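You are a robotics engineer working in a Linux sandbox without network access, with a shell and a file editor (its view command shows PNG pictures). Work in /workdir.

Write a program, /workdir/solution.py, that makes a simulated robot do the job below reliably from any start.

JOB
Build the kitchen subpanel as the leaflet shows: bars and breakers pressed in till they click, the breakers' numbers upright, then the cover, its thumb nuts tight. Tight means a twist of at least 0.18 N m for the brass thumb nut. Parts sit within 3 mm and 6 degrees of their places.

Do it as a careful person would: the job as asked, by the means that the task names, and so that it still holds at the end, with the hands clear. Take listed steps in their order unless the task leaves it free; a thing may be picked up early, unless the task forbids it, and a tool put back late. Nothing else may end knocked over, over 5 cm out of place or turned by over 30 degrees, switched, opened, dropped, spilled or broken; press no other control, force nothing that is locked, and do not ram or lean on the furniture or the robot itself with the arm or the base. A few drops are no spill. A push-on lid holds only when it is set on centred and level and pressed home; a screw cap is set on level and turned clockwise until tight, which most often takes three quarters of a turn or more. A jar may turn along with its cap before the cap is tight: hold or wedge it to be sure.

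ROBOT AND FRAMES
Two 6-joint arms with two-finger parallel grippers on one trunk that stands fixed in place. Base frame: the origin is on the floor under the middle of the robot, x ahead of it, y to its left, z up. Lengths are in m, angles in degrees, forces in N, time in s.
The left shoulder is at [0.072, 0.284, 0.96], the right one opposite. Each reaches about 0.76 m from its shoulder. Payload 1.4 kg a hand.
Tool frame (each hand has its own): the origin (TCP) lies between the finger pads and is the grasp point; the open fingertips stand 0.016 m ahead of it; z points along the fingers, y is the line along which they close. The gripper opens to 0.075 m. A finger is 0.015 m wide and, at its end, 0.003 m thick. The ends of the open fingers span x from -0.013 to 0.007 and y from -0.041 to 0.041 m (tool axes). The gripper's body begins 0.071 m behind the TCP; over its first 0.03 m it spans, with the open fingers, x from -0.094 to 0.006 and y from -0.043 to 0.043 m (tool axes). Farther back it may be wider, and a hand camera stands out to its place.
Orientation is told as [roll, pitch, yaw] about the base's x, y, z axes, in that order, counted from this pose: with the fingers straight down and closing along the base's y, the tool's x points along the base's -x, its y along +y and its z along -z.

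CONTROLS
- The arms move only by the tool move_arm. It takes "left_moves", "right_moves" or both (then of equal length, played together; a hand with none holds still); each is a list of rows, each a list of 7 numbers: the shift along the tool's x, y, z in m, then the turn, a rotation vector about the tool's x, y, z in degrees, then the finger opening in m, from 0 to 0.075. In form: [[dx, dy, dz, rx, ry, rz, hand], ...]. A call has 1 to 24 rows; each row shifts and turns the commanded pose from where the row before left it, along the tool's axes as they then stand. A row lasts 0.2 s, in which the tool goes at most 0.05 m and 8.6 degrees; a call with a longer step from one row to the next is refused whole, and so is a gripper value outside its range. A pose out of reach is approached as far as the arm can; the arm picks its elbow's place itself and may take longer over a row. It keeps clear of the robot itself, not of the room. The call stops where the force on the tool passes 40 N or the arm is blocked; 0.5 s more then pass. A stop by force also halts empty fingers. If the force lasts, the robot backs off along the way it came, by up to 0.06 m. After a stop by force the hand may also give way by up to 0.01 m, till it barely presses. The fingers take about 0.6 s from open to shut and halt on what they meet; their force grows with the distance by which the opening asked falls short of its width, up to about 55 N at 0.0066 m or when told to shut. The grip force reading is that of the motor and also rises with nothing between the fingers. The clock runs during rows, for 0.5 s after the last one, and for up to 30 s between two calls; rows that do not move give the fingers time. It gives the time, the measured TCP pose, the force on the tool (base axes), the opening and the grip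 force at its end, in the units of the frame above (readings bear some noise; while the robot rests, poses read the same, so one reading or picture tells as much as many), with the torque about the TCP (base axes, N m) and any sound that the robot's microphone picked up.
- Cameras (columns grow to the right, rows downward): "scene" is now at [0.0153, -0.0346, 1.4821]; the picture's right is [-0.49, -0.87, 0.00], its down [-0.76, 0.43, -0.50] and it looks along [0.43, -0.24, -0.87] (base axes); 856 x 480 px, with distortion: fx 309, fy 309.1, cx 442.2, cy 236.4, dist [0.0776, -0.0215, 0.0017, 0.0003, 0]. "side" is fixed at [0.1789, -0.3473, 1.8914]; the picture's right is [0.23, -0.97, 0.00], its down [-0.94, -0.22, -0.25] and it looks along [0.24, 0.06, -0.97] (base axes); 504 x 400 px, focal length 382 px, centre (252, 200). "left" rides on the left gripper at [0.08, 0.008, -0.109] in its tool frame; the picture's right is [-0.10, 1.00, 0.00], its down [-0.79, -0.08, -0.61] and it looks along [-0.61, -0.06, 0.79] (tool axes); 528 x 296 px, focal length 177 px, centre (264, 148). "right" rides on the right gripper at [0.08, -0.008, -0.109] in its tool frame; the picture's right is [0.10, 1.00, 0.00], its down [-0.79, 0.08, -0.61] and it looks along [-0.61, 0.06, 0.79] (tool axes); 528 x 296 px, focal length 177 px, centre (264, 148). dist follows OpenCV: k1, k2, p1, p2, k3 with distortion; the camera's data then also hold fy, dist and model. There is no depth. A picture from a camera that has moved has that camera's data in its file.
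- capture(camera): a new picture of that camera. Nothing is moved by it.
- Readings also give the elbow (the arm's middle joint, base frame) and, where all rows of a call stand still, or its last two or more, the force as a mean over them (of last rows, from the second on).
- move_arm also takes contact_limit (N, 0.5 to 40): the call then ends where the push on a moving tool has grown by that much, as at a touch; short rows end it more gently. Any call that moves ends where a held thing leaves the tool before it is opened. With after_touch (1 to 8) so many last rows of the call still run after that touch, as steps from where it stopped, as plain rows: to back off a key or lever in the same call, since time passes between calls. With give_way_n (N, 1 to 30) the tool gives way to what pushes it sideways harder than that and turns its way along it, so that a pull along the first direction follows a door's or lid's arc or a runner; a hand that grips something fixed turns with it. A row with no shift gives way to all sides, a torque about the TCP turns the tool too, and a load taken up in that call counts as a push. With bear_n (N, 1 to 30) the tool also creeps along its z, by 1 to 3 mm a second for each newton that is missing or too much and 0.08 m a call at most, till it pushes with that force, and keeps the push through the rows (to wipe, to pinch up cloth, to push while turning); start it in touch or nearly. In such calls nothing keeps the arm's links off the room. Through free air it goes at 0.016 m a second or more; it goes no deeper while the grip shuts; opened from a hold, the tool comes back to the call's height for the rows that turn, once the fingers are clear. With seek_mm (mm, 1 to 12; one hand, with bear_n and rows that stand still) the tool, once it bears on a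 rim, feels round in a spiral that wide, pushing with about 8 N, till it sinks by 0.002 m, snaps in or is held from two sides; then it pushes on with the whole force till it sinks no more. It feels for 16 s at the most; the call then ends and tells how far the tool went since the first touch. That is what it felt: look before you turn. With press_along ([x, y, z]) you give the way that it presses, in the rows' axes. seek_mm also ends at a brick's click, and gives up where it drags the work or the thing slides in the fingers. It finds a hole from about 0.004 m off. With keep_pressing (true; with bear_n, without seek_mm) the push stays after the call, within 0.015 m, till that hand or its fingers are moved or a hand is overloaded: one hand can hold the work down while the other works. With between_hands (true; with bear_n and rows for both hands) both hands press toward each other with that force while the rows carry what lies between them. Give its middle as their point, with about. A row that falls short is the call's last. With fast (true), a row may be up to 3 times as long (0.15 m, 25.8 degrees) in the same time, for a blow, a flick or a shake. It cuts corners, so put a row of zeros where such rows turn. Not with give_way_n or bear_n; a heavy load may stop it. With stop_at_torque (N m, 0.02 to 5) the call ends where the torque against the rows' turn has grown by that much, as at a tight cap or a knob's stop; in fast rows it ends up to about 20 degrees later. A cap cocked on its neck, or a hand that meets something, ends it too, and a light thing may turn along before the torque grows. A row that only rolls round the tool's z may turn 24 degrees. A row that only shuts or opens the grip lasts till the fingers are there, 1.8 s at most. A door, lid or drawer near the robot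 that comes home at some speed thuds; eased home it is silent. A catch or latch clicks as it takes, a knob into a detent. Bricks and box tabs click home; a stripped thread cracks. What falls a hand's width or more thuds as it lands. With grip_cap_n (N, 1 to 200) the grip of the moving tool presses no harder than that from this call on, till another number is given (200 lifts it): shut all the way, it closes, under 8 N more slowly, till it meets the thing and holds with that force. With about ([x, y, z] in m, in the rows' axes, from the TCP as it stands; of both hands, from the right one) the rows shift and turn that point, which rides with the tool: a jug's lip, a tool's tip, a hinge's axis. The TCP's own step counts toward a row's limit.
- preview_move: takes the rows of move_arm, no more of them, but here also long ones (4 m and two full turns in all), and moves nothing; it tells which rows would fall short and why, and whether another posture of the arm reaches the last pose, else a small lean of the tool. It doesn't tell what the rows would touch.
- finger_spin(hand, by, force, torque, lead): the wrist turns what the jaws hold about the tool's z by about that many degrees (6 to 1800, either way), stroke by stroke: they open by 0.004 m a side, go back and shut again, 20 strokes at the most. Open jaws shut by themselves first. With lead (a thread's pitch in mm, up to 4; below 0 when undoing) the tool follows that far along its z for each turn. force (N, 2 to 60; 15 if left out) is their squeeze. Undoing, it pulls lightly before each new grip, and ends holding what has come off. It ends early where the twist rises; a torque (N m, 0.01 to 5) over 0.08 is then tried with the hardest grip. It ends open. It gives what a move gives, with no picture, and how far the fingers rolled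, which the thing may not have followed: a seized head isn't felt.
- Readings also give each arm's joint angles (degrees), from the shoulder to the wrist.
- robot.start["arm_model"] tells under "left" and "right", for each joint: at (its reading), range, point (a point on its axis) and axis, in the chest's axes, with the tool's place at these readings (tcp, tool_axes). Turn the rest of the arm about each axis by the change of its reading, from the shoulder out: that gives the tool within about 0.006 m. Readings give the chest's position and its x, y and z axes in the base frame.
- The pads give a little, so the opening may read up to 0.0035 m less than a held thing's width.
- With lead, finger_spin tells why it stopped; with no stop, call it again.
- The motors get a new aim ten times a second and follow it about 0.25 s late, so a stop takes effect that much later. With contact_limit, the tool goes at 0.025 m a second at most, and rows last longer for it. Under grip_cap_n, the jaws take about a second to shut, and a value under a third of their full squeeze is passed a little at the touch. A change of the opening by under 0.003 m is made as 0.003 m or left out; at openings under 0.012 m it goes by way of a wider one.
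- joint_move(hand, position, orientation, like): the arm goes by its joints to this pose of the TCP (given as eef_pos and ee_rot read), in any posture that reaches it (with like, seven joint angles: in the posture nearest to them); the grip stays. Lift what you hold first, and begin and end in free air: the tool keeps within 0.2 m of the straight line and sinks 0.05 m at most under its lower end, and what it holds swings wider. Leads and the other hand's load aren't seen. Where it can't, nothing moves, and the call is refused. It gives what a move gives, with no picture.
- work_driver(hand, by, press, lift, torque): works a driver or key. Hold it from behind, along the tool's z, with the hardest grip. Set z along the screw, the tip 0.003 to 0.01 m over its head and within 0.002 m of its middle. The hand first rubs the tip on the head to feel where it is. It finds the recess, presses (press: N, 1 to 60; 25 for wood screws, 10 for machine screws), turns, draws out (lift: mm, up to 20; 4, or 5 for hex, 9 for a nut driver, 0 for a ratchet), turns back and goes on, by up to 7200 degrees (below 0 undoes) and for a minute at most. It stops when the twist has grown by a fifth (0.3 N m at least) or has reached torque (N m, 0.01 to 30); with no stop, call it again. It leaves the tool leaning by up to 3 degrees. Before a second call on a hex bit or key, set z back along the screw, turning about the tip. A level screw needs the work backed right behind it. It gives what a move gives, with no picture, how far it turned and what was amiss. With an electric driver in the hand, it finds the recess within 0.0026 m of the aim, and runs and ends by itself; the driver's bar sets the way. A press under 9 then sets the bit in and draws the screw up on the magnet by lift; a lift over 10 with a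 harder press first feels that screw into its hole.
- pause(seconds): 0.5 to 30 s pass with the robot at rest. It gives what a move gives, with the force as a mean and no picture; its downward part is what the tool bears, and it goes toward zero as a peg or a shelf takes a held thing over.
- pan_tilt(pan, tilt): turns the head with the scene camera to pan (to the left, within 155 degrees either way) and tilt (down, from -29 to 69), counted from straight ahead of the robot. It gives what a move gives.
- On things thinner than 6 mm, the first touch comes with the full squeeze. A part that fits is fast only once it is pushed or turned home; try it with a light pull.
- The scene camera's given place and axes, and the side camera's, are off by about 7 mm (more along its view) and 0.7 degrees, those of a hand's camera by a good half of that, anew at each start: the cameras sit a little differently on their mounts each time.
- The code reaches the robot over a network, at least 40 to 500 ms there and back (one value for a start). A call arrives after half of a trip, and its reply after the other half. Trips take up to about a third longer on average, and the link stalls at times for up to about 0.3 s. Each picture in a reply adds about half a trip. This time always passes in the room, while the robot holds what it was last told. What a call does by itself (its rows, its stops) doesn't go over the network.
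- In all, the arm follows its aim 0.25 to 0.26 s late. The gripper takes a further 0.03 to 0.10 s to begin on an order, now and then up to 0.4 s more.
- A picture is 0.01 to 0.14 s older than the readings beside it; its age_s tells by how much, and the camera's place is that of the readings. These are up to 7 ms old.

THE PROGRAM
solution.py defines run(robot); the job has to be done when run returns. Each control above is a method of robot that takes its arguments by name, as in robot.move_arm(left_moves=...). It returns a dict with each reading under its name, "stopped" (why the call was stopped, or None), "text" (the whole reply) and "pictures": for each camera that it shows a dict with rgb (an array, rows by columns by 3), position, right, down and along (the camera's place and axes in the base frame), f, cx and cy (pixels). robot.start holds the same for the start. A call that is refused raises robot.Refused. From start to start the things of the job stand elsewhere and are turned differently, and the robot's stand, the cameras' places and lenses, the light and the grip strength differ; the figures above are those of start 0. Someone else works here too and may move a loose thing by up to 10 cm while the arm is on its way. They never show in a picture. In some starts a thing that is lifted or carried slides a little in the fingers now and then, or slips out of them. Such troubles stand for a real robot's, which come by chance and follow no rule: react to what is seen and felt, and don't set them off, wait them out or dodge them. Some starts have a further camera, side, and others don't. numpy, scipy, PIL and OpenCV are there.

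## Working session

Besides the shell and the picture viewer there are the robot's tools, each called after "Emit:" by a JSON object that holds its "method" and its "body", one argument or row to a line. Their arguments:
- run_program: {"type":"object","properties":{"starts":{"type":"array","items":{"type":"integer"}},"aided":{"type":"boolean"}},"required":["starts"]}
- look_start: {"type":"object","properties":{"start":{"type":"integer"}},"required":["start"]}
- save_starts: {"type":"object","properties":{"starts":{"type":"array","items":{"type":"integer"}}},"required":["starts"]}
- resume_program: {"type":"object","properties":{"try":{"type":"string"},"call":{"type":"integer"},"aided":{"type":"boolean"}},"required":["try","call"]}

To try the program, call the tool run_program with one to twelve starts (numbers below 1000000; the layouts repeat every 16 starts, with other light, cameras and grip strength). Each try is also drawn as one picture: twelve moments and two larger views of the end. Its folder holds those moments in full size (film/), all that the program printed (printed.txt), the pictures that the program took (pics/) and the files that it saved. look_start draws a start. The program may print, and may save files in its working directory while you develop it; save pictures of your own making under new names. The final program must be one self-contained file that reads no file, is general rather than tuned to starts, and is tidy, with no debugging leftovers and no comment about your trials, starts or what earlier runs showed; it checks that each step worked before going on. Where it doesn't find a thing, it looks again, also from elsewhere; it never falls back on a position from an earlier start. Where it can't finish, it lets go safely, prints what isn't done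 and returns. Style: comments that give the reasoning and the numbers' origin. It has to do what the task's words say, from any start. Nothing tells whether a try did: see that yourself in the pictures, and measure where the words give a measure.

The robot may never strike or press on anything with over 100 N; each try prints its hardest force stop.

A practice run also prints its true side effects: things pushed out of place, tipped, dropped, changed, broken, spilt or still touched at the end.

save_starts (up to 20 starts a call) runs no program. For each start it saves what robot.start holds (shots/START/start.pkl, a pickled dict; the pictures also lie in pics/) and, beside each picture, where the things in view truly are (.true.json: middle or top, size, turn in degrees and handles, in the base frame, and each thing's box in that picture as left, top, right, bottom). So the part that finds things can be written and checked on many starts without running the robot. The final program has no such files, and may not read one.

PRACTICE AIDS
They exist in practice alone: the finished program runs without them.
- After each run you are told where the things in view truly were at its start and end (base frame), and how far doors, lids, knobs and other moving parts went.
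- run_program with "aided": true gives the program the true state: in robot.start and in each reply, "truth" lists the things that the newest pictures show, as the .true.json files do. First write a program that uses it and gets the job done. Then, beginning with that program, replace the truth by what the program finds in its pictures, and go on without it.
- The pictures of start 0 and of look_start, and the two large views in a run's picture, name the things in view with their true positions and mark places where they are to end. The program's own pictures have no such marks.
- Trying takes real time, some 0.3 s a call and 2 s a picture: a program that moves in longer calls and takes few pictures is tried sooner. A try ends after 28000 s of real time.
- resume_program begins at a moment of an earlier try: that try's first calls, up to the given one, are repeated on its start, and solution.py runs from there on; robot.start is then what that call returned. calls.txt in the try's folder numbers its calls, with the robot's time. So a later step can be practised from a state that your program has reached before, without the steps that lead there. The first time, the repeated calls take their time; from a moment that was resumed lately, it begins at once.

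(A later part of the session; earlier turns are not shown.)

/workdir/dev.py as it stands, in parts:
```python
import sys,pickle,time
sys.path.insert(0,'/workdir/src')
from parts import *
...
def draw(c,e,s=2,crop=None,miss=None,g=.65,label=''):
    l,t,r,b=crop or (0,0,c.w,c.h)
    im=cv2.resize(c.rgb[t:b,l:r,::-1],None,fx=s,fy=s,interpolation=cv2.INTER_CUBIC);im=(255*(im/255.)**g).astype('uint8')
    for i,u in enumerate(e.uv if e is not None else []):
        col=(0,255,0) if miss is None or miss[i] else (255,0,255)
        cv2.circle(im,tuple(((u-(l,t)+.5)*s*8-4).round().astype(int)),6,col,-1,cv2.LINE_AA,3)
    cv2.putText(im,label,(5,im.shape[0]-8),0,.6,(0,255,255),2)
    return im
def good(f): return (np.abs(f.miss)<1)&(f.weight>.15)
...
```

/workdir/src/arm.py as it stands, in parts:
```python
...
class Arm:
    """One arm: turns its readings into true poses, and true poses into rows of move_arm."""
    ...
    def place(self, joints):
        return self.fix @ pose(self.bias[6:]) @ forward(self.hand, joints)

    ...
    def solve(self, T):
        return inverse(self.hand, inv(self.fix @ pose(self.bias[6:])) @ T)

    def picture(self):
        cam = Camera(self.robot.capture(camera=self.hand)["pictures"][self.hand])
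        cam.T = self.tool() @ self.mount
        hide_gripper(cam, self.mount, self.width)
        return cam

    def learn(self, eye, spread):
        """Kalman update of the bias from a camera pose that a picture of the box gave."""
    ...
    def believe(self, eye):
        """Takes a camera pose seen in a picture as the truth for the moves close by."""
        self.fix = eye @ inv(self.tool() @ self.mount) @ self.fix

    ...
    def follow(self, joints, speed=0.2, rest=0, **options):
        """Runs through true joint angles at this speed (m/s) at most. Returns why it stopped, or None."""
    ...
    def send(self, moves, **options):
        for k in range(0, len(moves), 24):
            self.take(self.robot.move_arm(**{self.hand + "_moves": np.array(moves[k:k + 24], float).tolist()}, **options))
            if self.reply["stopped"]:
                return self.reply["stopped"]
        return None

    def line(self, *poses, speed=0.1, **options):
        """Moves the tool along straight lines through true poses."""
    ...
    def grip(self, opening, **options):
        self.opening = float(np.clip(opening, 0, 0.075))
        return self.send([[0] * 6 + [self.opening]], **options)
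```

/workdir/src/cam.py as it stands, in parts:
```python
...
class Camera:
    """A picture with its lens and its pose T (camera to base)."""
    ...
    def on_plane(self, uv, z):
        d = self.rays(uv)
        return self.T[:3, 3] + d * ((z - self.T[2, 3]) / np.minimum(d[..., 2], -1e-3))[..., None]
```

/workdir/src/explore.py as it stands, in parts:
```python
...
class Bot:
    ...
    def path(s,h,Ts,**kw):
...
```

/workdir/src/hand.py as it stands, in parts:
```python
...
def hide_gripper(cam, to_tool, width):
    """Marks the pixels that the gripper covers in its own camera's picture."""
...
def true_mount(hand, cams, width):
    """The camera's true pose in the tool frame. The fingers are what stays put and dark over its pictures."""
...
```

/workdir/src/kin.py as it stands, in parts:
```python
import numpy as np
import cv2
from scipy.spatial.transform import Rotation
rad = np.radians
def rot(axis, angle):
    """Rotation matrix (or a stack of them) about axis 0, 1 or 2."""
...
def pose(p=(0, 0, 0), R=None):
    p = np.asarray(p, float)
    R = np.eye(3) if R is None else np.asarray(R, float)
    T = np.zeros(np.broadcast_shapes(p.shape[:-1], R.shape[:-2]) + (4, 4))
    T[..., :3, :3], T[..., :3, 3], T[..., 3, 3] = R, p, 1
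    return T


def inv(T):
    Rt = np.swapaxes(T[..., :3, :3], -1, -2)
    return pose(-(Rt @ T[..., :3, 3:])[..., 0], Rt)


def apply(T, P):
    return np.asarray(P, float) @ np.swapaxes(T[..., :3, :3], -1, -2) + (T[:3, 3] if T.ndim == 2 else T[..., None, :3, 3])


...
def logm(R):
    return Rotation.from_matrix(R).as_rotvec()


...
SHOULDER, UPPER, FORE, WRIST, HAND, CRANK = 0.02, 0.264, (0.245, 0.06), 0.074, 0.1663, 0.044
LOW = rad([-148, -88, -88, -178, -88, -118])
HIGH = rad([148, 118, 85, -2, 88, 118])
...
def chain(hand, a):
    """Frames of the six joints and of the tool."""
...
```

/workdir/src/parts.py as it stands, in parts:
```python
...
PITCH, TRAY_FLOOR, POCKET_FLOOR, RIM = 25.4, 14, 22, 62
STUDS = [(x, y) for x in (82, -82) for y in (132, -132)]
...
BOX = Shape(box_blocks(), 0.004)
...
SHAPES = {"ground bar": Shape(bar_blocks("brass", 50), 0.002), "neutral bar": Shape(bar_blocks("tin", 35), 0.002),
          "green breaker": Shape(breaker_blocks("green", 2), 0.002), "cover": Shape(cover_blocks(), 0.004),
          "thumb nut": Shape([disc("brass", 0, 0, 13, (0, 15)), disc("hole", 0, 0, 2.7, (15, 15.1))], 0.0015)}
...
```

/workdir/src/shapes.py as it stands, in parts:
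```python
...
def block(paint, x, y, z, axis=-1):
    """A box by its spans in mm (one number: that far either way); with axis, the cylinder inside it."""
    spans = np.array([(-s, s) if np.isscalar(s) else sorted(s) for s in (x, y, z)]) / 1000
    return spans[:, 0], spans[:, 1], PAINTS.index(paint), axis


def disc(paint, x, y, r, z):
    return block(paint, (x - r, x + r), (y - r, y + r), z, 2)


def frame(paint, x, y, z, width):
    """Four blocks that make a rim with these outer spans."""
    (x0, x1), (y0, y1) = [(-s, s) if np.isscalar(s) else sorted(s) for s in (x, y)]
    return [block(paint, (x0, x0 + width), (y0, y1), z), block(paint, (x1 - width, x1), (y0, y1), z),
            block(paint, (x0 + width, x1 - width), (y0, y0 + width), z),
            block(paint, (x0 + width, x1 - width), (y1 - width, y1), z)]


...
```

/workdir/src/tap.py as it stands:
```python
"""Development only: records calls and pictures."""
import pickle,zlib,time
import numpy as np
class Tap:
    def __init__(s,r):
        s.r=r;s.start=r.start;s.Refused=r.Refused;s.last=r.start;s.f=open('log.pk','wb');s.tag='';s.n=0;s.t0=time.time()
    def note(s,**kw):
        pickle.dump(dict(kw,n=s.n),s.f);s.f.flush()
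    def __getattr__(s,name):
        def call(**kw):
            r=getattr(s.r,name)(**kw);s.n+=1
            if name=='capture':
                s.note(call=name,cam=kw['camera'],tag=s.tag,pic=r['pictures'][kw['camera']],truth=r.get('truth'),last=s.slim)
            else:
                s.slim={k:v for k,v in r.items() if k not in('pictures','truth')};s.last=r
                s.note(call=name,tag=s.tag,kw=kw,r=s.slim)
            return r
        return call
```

```bash
cd /workdir && cat > src/room.py <<'E'
from arm import *

BENCH = 0.73
# What stands round the box on the bench, as keep-out volumes in the box's frame: the shelf with its leaflets and posts,
# the bottle, the tap, the cartons.
FURNISHINGS = [block("bench", (200, 450), 950, (88, 450)), block("bench", (200, 250), (-265, -220), (0, 90)),
               block("bench", (200, 250), (355, 400), (0, 90)), block("bench", (-80, -40), (-520, -480), (0, 74)),
               block("bench", (-100, 20), (-700, -580), (0, 20)), block("bench", (-70, 160), (-670, -610), (0, 175)),
               block("bench", (-170, 85), (465, 530), (0, 28))]
BENCH_FRONT = -0.245
TRUNK = [block("bench", (-200, 130), 190, (0, 1600))]
BOX_SOLID = frame("wall", 100, 150, (0, RIM), 3) + [block("wall", 80, 135, (0, 27.5))] + [
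    b for x, y in STUDS for b in (block("wall", (x - 15, x + 15), (y - 15, y + 15), (RIM - 2, RIM)), disc("tin", x, y, 3, (RIM, 78)))]


def hand_balls(opening):
    """Balls (x, y, z, radius) that fill the gripper, in the tool frame."""
    balls = []
    for z in np.array([14.6, 8, 1, -7, -16, -27, -40, -55]) / 1000:
        x0, x1, thick = (np.interp(-z, -FINGER[:, 0], FINGER[:, k]) for k in (1, 2, 3))
        r = thick / 2
        for x in np.linspace(x0 + r, x1 - r, int((x1 - x0 - thick) / max(0.008, 1.7 * r)) + 2):
            balls += [(x, side * (opening / 2 + r), z, r) for side in (-1, 1)]
    balls += [(x, y, -0.086, 0.016) for x in (-0.079, -0.056, -0.032, -0.009) for y in (-0.028, 0, 0.028)]
    balls += [(x, y, z, 0.004) for x in (-0.091, 0.003) for y in (-0.041, 0.041) for z in (-0.074, -0.098)]
    # The gripper's motor, the wrist, and the camera on its stick.
    balls += [(-CRANK, 0, -0.125, 0.037), (-CRANK, 0, -HAND, 0.04), (0.08, 0, -0.112, 0.022), (0.048, 0, -0.12, 0.015),
              (0.015, 0, -0.12, 0.015)]
    return np.array(balls)


def skin(shape):
    """Points (as balls) over a held thing's bounding box."""
    ticks = [np.linspace(a, b, int((b - a) / 0.025) + 2) for a, b in zip(shape.low, shape.high)]
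    P = np.stack(np.meshgrid(*ticks), -1).reshape(-1, 3)
    return np.c_[P, np.zeros(len(P))]


def clearance(P, radii, solids, most=0.03):
    """Per row of P (rows, balls, 3): the least gap between its balls and the solids, given as (blocks, pose)."""
    flat, r = P.reshape(-1, 3).astype(np.float32), np.tile(radii.astype(np.float32), len(P))
    gap = np.full(len(flat), most, np.float32)
    x, y, z = (np.ascontiguousarray(flat[:, k]) for k in range(3))
    sole, wide = z - r - most, radii.max() + most
    for blocks, T in solids:
        lo, hi = np.array([b[0] for b in blocks]), np.array([b[1] for b in blocks])
        mid, half = apply(T, (lo.min(0) + hi.max(0)) / 2), np.abs(T[:3, :3]) @ (hi.max(0) - lo.min(0)) / 2
        near = np.nonzero((sole < mid[2] + half[2]) & (np.abs(y - np.float32(mid[1])) < half[1] + wide))[0]
        near = near[np.abs(x[near] - mid[0]) < half[0] + r[near] + most]
        if len(near):
            Q = apply(inv(T), flat[near]).T.astype(np.float32)
            least = gap[near] + r[near]
            for a, b in zip(lo.astype(np.float32), hi.astype(np.float32)):
                d = np.maximum(a[:, None] - Q, Q - b[:, None])
                least = np.minimum(least, np.sqrt((np.maximum(d, 0) ** 2).sum(0)) + np.minimum(d.max(0), 0))
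            gap[near] = least - r[near]
    return gap.reshape(P.shape[:2]).min(1)


def link_balls(arm, joints):
    """Centres of balls of 0.04 m round the forearm and the wrist's first link."""
    frames = chain(arm.hand, joints)
    elbow, knuckle, wrist = (frames[k][..., :3, 3] + arm.bias[6:] for k in (2, 3, 4))
    return np.stack([elbow, (elbow + knuckle) / 2, (elbow + 3 * knuckle) / 4, knuckle, (knuckle + wrist) / 2], -2)


def strain(joints, spare):
    """A cost for postures near a joint's end or at full stretch; infinite where the arm can't work."""
    margin = np.minimum(joints - LOW, HIGH - joints).min(-1)
    cost = np.maximum(1 - margin / rad(15), 0) ** 2 + 2 * np.maximum(1 - spare / 0.03, 0) ** 2
    return np.where((margin > rad(4)) & (spare > 0.005) & (np.abs(joints[..., 0]) < rad(80)), cost, np.inf)


def route(arm, goal, solids, balls):
    """Joint waypoints to the goal that keep the balls (tool frame) and the links clear, or None."""
    start, best = arm.joints(), (np.inf, None)

    def lifted(q, by):
        # Leaning the upper arm back lifts the hand from any posture; the wrist keeps the tool's slant while it can.
        back = q + by * np.array([0, -1, 0.3, 0, 0, 0])
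        back[3] = min(q[3] + 0.7 * by, max(q[3], HIGH[3] - rad(5)))
        return np.clip(back, np.minimum(LOW + rad(4), q), np.maximum(HIGH - rad(4), q))

    def gaps(way):
        P = apply(arm.place(way), balls[:, :3])
        return P, np.minimum(clearance(P, balls[:, 3], solids), clearance(link_balls(arm, way), np.full(5, 0.04), solids))

    lifts = (0, 0.06, 0.14, 0.26, 0.42, 0.65)
    for a, b in sorted(((a, b) for a in lifts for b in lifts), key=sum):
        if 2 * (a + b) >= best[0]:
            break
        marks = [start] + [lifted(q, by) for q, by in ((start, a), (goal, b)) if by] + [goal]
        way = np.concatenate([np.linspace(p, q, int(np.abs(q - p).max() / 0.03) + 2) for p, q in zip(marks, marks[1:])])
        P, gap = gaps(way)
        # 25 mm of room are wanted, since the arm trails its command; the ends may be as tight as they are.
        gone = np.r_[0, np.cumsum(np.linalg.norm(np.diff(P, axis=0), axis=2).max(1))]
        short = (np.minimum(np.minimum(gap[0] + 0.2 * gone, gap[-1] + 0.2 * (gone[-1] - gone)), 0.025) - gap).max()
        if gap.min() > min(gap[0], gap[-1], 0.008) - 0.001 and 2 * (a + b) + 200 * short < best[0]:
            best = 2 * (a + b) + 200 * short, marks[1:]
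    return best[1]
E
cat > src/cell.py <<'E'
from room import *


class Thing:
    def __init__(self, name, T=None):
        self.name, self.shape, self.T, self.home = name, SHAPES[name], T, False
        self.blocks = [b for b in zip(self.shape.lo, self.shape.hi) if b[1][2] - b[0][2] > 0.001]


def planar(T, shift, turn, tip=0.0):
    """Prior spread (columns of a twist in T's axes) of a thing that rests on a level face."""
    R = T[:3, :3].T
    return np.block([[R * (shift, shift, tip * 0.03), np.zeros((3, 3))], [np.zeros((3, 3)), R * (tip, tip, turn)]])


def diagonal(*roots):
    return scipy.linalg.block_diag(*roots)


def loose(shift, turn):
    return np.diag([shift] * 3 + [rad(turn)] * 3)


class Cell:
    """The robot, what is known of the bench, and the moves and looks that all steps are made of."""

    def __init__(self, robot):
        self.robot, self.box, self.things = robot, None, []
        self.arms = [Arm(robot, "left"), Arm(robot, "right")]
        self.held, self.grasp = None, None  # the thing in a hand, and the tool's pose in that thing's frame

    def solids(self, *without):
        top = [block("bench", (1000 * BENCH_FRONT, 250), 950, (-50, 0))]
        return [(top, self.box), (BOX_SOLID, self.box), (TRUNK, np.eye(4))] + [([b], self.box) for b in FURNISHINGS] + [
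            (t.blocks, t.T) for t in self.things if t.T is not None and t is not self.held and t not in without]

    def balls(self, arm):
        balls = hand_balls(arm.width)
        if self.held:
            load = skin(self.held.shape)
            balls = np.r_[balls, np.c_[apply(inv(self.grasp), load[:, :3]), load[:, 3]]]
        return balls

    def park(self, arm):
        goal = rad([65 if arm.hand == "left" else -65, -10, 10, -8, 0, 0])
        if np.abs(arm.joints() - goal).max() > rad(10):
            if self.box is None:
                arm.follow([np.r_[arm.joints()[0], goal[1:]], goal])
            else:
                self.travel(arm, goal)

    def travel(self, arm, goal):
        """Goes to these joint angles, with the other arm out of the way."""
        if abs(goal[0] - rad(65 if arm.hand == "left" else -65)) > 1e-9:
            self.park(self.arms[1 - self.arms.index(arm)])
        arm.fix = np.eye(4)
        way = route(arm, goal, self.solids(), self.balls(arm))
        if way is None:
            raise RuntimeError("no route")
        if arm.follow(way):
            raise RuntimeError("stopped: " + arm.reply["stopped"])

    def settle(self, arm, T, within=0.001, tries=5):
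        """Small moves till the tool is at T; each ends with a random error of about 1 mm, so several may be needed."""
        for _ in range(tries):
            now = arm.tool()
            if max(np.linalg.norm(now[:3, 3] - T[:3, 3]), 0.06 * np.linalg.norm(logm(now[:3, :3].T @ T[:3, :3]))) < within:
                return True
            arm.line(T)
        return False

    def viewpoint(self, arm, target, eye, roll=None, room=0.029):
        """Joint angles that bring the camera near the eye point, with the target above the fingers in its picture."""
        rng = np.random.default_rng(0)
        eyes = eye + rng.normal(size=(6000, 3)) * rng.uniform(0, 0.12, (6000, 1))
        sight = target - eyes
        sight /= np.linalg.norm(sight, axis=1, keepdims=True)
        right = np.cross(rng.normal(size=sight.shape), sight)
        right /= np.linalg.norm(right, axis=1, keepdims=True)
        T = pose(eyes, np.stack([right, np.cross(sight, right), sight], -1) @ rot(0, rad(-21))) @ inv(arm.mount)
        joints, spare = arm.solve(T)
        cost = np.linalg.norm(eyes - eye, axis=1) + 0.03 * strain(joints, spare) + 0.01 * np.abs(joints[:, 4])
        cost += 0.01 * np.abs(joints[:, 5]) if roll is None else 0.05 * np.abs(joints[:, 5] - roll)
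        order = np.argsort(cost)[:min(300, np.isfinite(cost).sum())]
        balls = self.balls(arm)
        clear = order[clearance(apply(T[order], balls[:, :3]), balls[:, 3], self.solids() + self.unseen()) > room]
        return joints[clear[0]] if len(clear) else None

    def unseen(self):
        """Till all things are found, the whole bench counts as covered to the height of the tallest."""
        known = self.things and all(t.T is not None for t in self.things)
        return [] if known else [([block("bench", 250, 950, (0, 105))], self.box)]

    def scene(self, cam=None, arm=None):
        """All placed things as (shape, pose), the box first, and the Things that go with them."""
        if self.held:
            self.held.T = cam.T @ inv(arm.mount) @ inv(self.grasp)
        placed = [t for t in self.things if t.T is not None]
        return [(BOX, self.box)] + [(t.shape, t.T) for t in placed], [None] + placed

    def locate(self, arm, cam, shift=0.003, turn=0.5):
        """Corrects the camera's pose by the box and what is fixed in it, if enough of that shows."""
        shapes, things = self.scene(cam, arm)
        guess = cam.T
        fit = Fit(cam, shapes, [k for k, t in enumerate(things) if t is None or t.home], [], loose(shift, turn), BENCH)
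        if fit.count < 150 or fit.weight.sum() < 0.35 * fit.count:
            cam.T = guess
            return None
        arm.learn(cam.T, fit.spread)
        arm.believe(cam.T)
        return fit

    def calibrate(self, arm):
        """Four views of the box from different postures give the camera's mount and the joints' offsets."""
        side, views = 1 if arm.hand == "left" else -1, []
        for dx, dy, height, roll in ((-0.15, 0.1, 0.32, 0), (-0.05, 0.15, 0.27, 70), (-0.2, 0, 0.24, -60), (0, 0.05, 0.29, 0)):
            joints = self.viewpoint(arm, apply(self.box, (0, 0, 0.03)), apply(self.box, (dx, side * dy, height)), side * rad(roll))
            if joints is not None:
                self.travel(arm, joints)
                views.append((arm.picture(), arm.read, arm.play))
        arm.mount = true_mount(arm.hand, [v[0] for v in views], arm.width)
        for k, (cam, arm.read, arm.play) in enumerate(views):
            arm.fix = np.eye(4)
            cam.T = arm.tool() @ arm.mount
            hide_gripper(cam, arm.mount, arm.width)
            self.locate(arm, cam, *((0.015, 2.5) if k == 0 else (0.007, 1.2)))
        return [v[0] for v in views]

    def refit(self, arm, cam, thing, shift=0.004, turn=4, tip=0.0):
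        """Refines the pose of a resting thing in a picture. Returns the share of its edges that were found."""
        shapes, things = self.scene(cam, arm)
        k = things.index(thing)
        fit = Fit(cam, shapes, [k], [k], diagonal(np.zeros((6, 0)), planar(thing.T, shift, rad(turn), rad(tip))), BENCH)
        thing.T = fit.things[k][1]
        return fit

    def refit_held(self, arm, cam):
        """Refines the held thing's pose. Between flat pads it can slide two ways and turn about the closing axis."""
        shapes, things = self.scene(cam, arm)
        k, R, p = things.index(self.held), self.grasp[:3, :3], apply(self.grasp, (0, 0, 0.008))
        shift, turn = R * (0.002, 0.0005, 0.002), R * rad([1, 4, 1])
        root = np.block([[shift, np.cross(p, turn.T).T], [np.zeros((3, 3)), turn]])
        fit = Fit(cam, shapes, [k], [k], diagonal(np.zeros((6, 0)), root), BENCH)
        self.grasp = inv(fit.things[k][1]) @ cam.T @ inv(arm.mount)
        return fit
E
sed -i 's/^import cv2$/import cv2\nimport scipy.linalg/' src/kin.py
cat > src/lab.py <<'E'
"""Development helpers for experiments."""
from cell import *
from tap import Tap
np.set_printoptions(precision=1,suppress=True,linewidth=170)
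def boot(robot,arms=(0,1)):
    cv2.setNumThreads(1)
    robot=Tap(robot);C=Cell(robot)
    for a in C.arms: C.park(a)
    robot.pan_tilt(pan=-5,tilt=52);r=robot.capture(camera='scene');c=Camera(r['pictures']['scene']);C.truth=r['truth']
    T0=c.T.copy();best=None
    im=c.image;m=(im[...,0]>1.5*im[...,1])&(im[...,1]>1.35*im[...,2])&(im[...,0]>70)
    P=c.on_plane(np.argwhere(m)[:,::-1],.75);cy=[t for t in C.truth if 'cover' in t['name']][0]['centre'][1];P=P[(np.abs(P[:,0]-.56)<.14)&(np.abs(P[:,1]-cy+.3)<.2)]
    for dx,dy in((0,0),(-.015,0),(0,.025),(0,-.025)):
        c.T=T0.copy();f=Fit(c,[(BOX,pose((np.median(P[:,0])+dx,np.median(P[:,1])+dy,.73)))],[0],[0],np.diag([1e-6]*6+[.012,.012,.002,1e-3,1e-3,.06]),.73)
        if best is None or f.share[0]>best.share[0]: best=f
    B=best.things[0][1];C.box=pose((*B[:2,3],.73),rot(2,logm(B[:3,:3])[2]));robot.note(call='box',T=C.box)
    for k in arms: C.calibrate(C.arms[k])
    return C
def six(T): return np.r_[T[:3,3]*1e3,np.degrees(logm(T[:3,:3]))]
def tool(bite,approach,closing,depth=.008):
    z=np.array(approach,float);z/=np.linalg.norm(z);y=np.array(closing,float);R=np.c_[np.cross(y,z),y,z]
    return pose(np.array(bite)-R@(-.002,0,depth),R)
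def up(T,h): return pose((0,0,h))@T
def back(T,d): return T@pose((0,0,-d))
def show(C,cam,fit,name):
    import dev
    cv2.imwrite(name+'.png',dev.draw(cam,getattr(fit,'edges',None),2,(60,0,468,230),dev.good(fit) if fit is not None and fit.count else None))
def say(a,tag,ref):
    r=a.reply;h=a.hand
    extra={k:v for k,v in r.items() if not any(w in k for w in('left','right','chest','head','text','pictures','truth')) and v is not None and k!='t'}
    print(tag,six(inv(ref)@a.tool()@ref_in(a)) ,'F',a.force,'w %.1f g %.0f'%(a.width*1e3,r[h+'_gripper_force']),extra or '')
def ref_in(a): return getattr(a,'ref',np.eye(4))
def pick(C,a,t,G,width,shift=.008,turn=6):
    a.grip(min(.075,width+.016))
    C.travel(a,a.solve(back(t.T@G,.05))[0]);c=a.picture();C.locate(a,c);f=C.refit(a,c,t,shift,turn);show(C,c,f,'p%d'%C.robot.n)
    a.line(back(t.T@G,.02));C.settle(a,back(t.T@G,.02),.0015);c=a.picture();C.locate(a,c);f2=C.refit(a,c,t,.002,2);show(C,c,f2,'p%d'%C.robot.n)
    a.line(t.T@G,speed=.05);C.settle(a,t.T@G,.0012)
    e=six(inv(t.T@G)@a.tool());a.grip(0);C.held,C.grasp=t,inv(t.T)@a.tool()
    a.line(up(a.tool(),.03));c=a.picture();g=C.grasp;f=C.refit_held(a,c);show(C,c,f,'p%d'%C.robot.n)
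    print('pick',t.name,'refit',f2.x[6:9]*1e3,'err',e,'w %.1f'%(a.width*1e3),'held',six(inv(G)@C.grasp),'%.2f'%f.share.max())
def hover(C,a,S,h,n=3,within=.0008):
    for i in range(n):
        C.settle(a,up(S,h)@C.grasp,within);c=a.picture();f=C.refit_held(a,c);f2=C.locate(a,c);show(C,c,f2,'p%d'%C.robot.n)
        e=six(inv(up(S,h))@a.tool()@inv(C.grasp));print('hover',e,'held %.2f'%f.share.max(),None if f2 is None else (f2.x[:3]*1e3,f2.count))
        if np.abs(e[:2]).max()<within*1e3: break
    a.ref=inv(C.grasp)
E
cat > solution.py <<'E'
import sys,os
os.environ['OPENBLAS_NUM_THREADS']='1'
sys.path[:0]=['/workdir/src','/workdir']
from lab import *
def run(robot):
    C=boot(robot,(1,));a=C.arms[1]
    for t in C.truth:
        if 'breaker' in t['name'] and t['tilt']==0: C.things.append(Thing(t['name'].replace('wide ',''),pose((*t['centre'][:2],.73),rot(2,rad(t['yaw']+90)))))
    near=lambda x,y:min(C.things,key=lambda t:np.hypot(t.T[0,3]-x,t.T[1,3]-y))
    slot=lambda k:C.box@pose((0,(4.5-k)*.0254,.014))
    L=rad(20);G=tool((.006,0,.0595),(np.sin(L),0,-np.cos(L)),(0,1,0))
    t=near(.447,-.464);pick(C,a,t,G,.0246);S=slot(6)
    C.travel(a,a.solve(up(S,.08)@C.grasp)[0]);hover(C,a,S,.07,1);hover(C,a,S,.02)
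    for h in list(range(14,-1,-2))+list(range(-3,-40,-3)):
        st=a.send([[*(a.tool()[:3,:3].T@(0,0,-.006 if h==14 else -.002 if h>=0 else -.003)),0,0,0,0]]+[[0]*7]*2);say(a,h,S)
        if st or 'click' in a.reply['text']: print(a.reply['text'][-200:]);break
    c=a.picture();C.refit_held(a,c);show(C,c,C.locate(a,c),'in');say(a,'seen',S);print(six(inv(S)@t.T))
    a.grip(.034);t.home=False;C.held=None;say(a,'open',S);a.line(back(a.tool(),.05))
    c=a.picture();C.locate(a,c);f=C.refit(a,c,t,.002,2,1);show(C,c,f,'after');print(six(inv(S)@t.T))
E
```

```text
(no output)
```

Emit:
{"method": "run_program", "body": {
  "starts": [0],
  "aided": true
}}

```text
start 0: the program ran to its end; ended at 83 s after 59 calls; force stops 0; side effects: none; picture: runs/011_start0/film.png
truly, at the start (base frame, m): grey subpanel cover middle [0.526, 0.125, 0.74], turned 6.0 degrees; red breaker middle [0.5, -0.372, 0.764], turned 105.0 degrees; blue breaker middle [0.447, -0.464, 0.764], turned -73.0 degrees; white breaker middle [0.373, -0.651, 0.742], turned -12.0 degrees; wide green breaker middle [0.569, -0.47, 0.755], turned 85.0 degrees; red breaker middle [0.338, -0.259, 0.742], turned 161.0 degrees; red breaker middle [0.46, -0.553, 0.764], turned -22.0 degrees; blue breaker middle [0.377, -0.571, 0.764], turned -86.0 degrees; white breaker middle [0.697, -0.538, 0.742], turned -59.0 degrees; blue breaker middle [0.58, -0.593, 0.742], turned 129.0 degrees; short neutral bar middle [0.549, -0.029, 0.737], turned 3.0 degrees; short neutral bar middle [0.423, -0.206, 0.742], turned -86.0 degrees; long brass ground bar middle [0.358, -0.111, 0.737], turned -171.0 degrees; brass thumb nut middle [0.416, -0.062, 0.738], turned -89.0 degrees; brass thumb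 nut middle [0.362, -0.027, 0.738], turned 17.0 degrees; brass thumb nut middle [0.693, -0.303, 0.738], turned -153.0 degrees
truly, at the end (base frame, m): grey subpanel cover middle [0.526, 0.125, 0.74], turned 6.0 degrees; red breaker middle [0.5, -0.372, 0.764], turned 105.0 degrees; blue breaker middle [0.55, -0.238, 0.778], turned -90.0 degrees; white breaker middle [0.373, -0.651, 0.742], turned -12.0 degrees; wide green breaker middle [0.569, -0.47, 0.755], turned 85.0 degrees; red breaker middle [0.338, -0.259, 0.742], turned 161.0 degrees; red breaker middle [0.46, -0.553, 0.764], turned -22.0 degrees; blue breaker middle [0.377, -0.571, 0.764], turned -86.0 degrees; white breaker middle [0.697, -0.538, 0.742], turned -59.0 degrees; blue breaker middle [0.58, -0.593, 0.742], turned 129.0 degrees; short neutral bar middle [0.549, -0.029, 0.737], turned 3.0 degrees; short neutral bar middle [0.423, -0.206, 0.742], turned -86.0 degrees; long brass ground bar middle [0.358, -0.111, 0.737], turned -171.0 degrees; brass thumb nut middle [0.416, -0.062, 0.738], turned -89.0 degrees; brass thumb nut middle [0.362, -0.027, 0.738], turned 17.0 degrees; brass thumb nut middle [0.693, -0.303, 0.738], turned -153.0 degrees
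pick blue breaker refit [-4.4142 -2.564   0.    ] err [-0.9214 -0.2891  0.0429 -0.0367  0.0227 -0.0737] w 23.8 held [-2.088  -0.2565 -0.4208  1.2153  0.6029  0.1613] 0.67
hover [-0.063  -0.0255 -1.3317  0.6453  0.5821 -0.0676] held 0.57 (array([-0.4539, -1.1272,  0.4951]), 1797)
hover [-0.1046 -0.3969 -0.1604 -0.2248 -0.2366 -0.1993] held 0.54 None
14 [ 1.4963  0.2266 15.7262 -0.1289 -0.8367 -0.1712] F [1.97 0.36 0.13] w 23.8 g 55 
12 [ 1.302   0.2319 13.4255 -0.1288 -0.8367 -0.1712] F [ 1.58 -0.06  0.89] w 23.8 g 55 
10 [ 1.5196  0.3374 12.2402 -0.1281 -0.9366 -0.1721] F [ 0.29 -0.33  0.82] w 23.8 g 55 
8 [ 1.0095  0.2711  9.9388 -0.1286 -0.9367 -0.157 ] F [-0.02 -0.07  0.84] w 23.8 g 55 
6 [ 1.3834  0.3281  7.6396 -0.1297 -0.9369 -0.1275] F [-0.49 -0.14  0.35] w 23.8 g 55 
4 [ 0.5362 -0.157   5.2351 -0.2219 -0.9362 -0.2062] F [ 0.52 -0.21  0.25] w 23.8 g 55 
2 [ 0.7243  0.0497  3.7212 -0.2213 -0.8362 -0.2052] F [-0.93 -0.84 -0.02] w 23.8 g 55 
0 [ 1.1072  0.0491  1.7363 -0.2226 -0.9364 -0.1715] F [ 0.01 -0.3   0.8 ] w 23.8 g 55 
-3 [ 1.5266 -0.0039 -1.1339 -0.2231 -1.1365 -0.1569] F [-0.6  -0.49  1.45] w 23.8 g 55 
-6 [ 1.5268 -0.0037 -1.2339 -0.2231 -1.1365 -0.1569] F [ 0.15 -0.19  3.1 ] w 23.8 g 55 
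-9 [ 1.5271 -0.0035 -1.3339 -0.2231 -1.1365 -0.1569] F [0.88 0.06 4.6 ] w 23.8 g 54 
-12 [ 1.5271 -0.0035 -1.3339 -0.2231 -1.1365 -0.1569] F [0.89 0.32 5.61] w 23.8 g 54 
-15 [ 1.4661 -0.014  -1.5344 -0.2218 -1.1363 -0.1932] F [ 0.54 -0.26  6.58] w 23.8 g 55 
-18 [ 1.9775 -0.0582 -1.9032 -0.2224 -1.3364 -0.177 ] F [2.87 0.1  7.55] w 23.8 g 55 
-21 [ 2.0128 -0.0417 -2.0034 -0.2212 -1.3361 -0.2101] F [ 0.1  -0.75  8.79] w 23.8 g 55 
-24 [ 2.1086 -0.0854 -2.0878 -0.2218 -1.4362 -0.1928] F [ 2.25 -0.12  9.5 ] w 23.8 g 55 
-27 [ 2.1281 -0.0406 -2.1879 -0.221  -1.4361 -0.2111] F [ 2.02 -0.23 10.9 ] w 23.8 g 55 
-30 [ 2.2353 -0.0741 -2.2711 -0.2245 -1.5368 -0.1035] F [ 1.82 -0.19 12.53] w 23.8 g 55 
-33 [ 2.4896 -0.0442 -2.623  -0.223  -1.8367 -0.1151] F [-0.08 -0.51 12.62] w 23.8 g 55 
-36 [ 2.4652 -0.0448 -2.7228 -0.2237 -1.8368 -0.0919] F [-0.25 -0.31 13.85] w 23.8 g 55 
-39 [ 2.4654 -0.0446 -2.8228 -0.2237 -1.8368 -0.0919] F [-0.69 -0.52 15.12] w 23.8 g 55 
seen [ 2.4654 -0.0446 -2.8228 -0.2237 -1.8368 -0.0919] F [-0.69 -0.52 15.12] w 23.8 g 55 
[ 1.0379 -0.1241 -2.1021 -0.3368 -0.7266 -0.2345]
open [  0.2143  -0.2985 -34.9438  -0.3192  -1.1369  -0.0968] F [-1.07 -0.01  6.78] w 33.9 g 0 
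[ 2.7994 -0.6154 -1.954  -0.1107 -0.4542 -0.4342]
```

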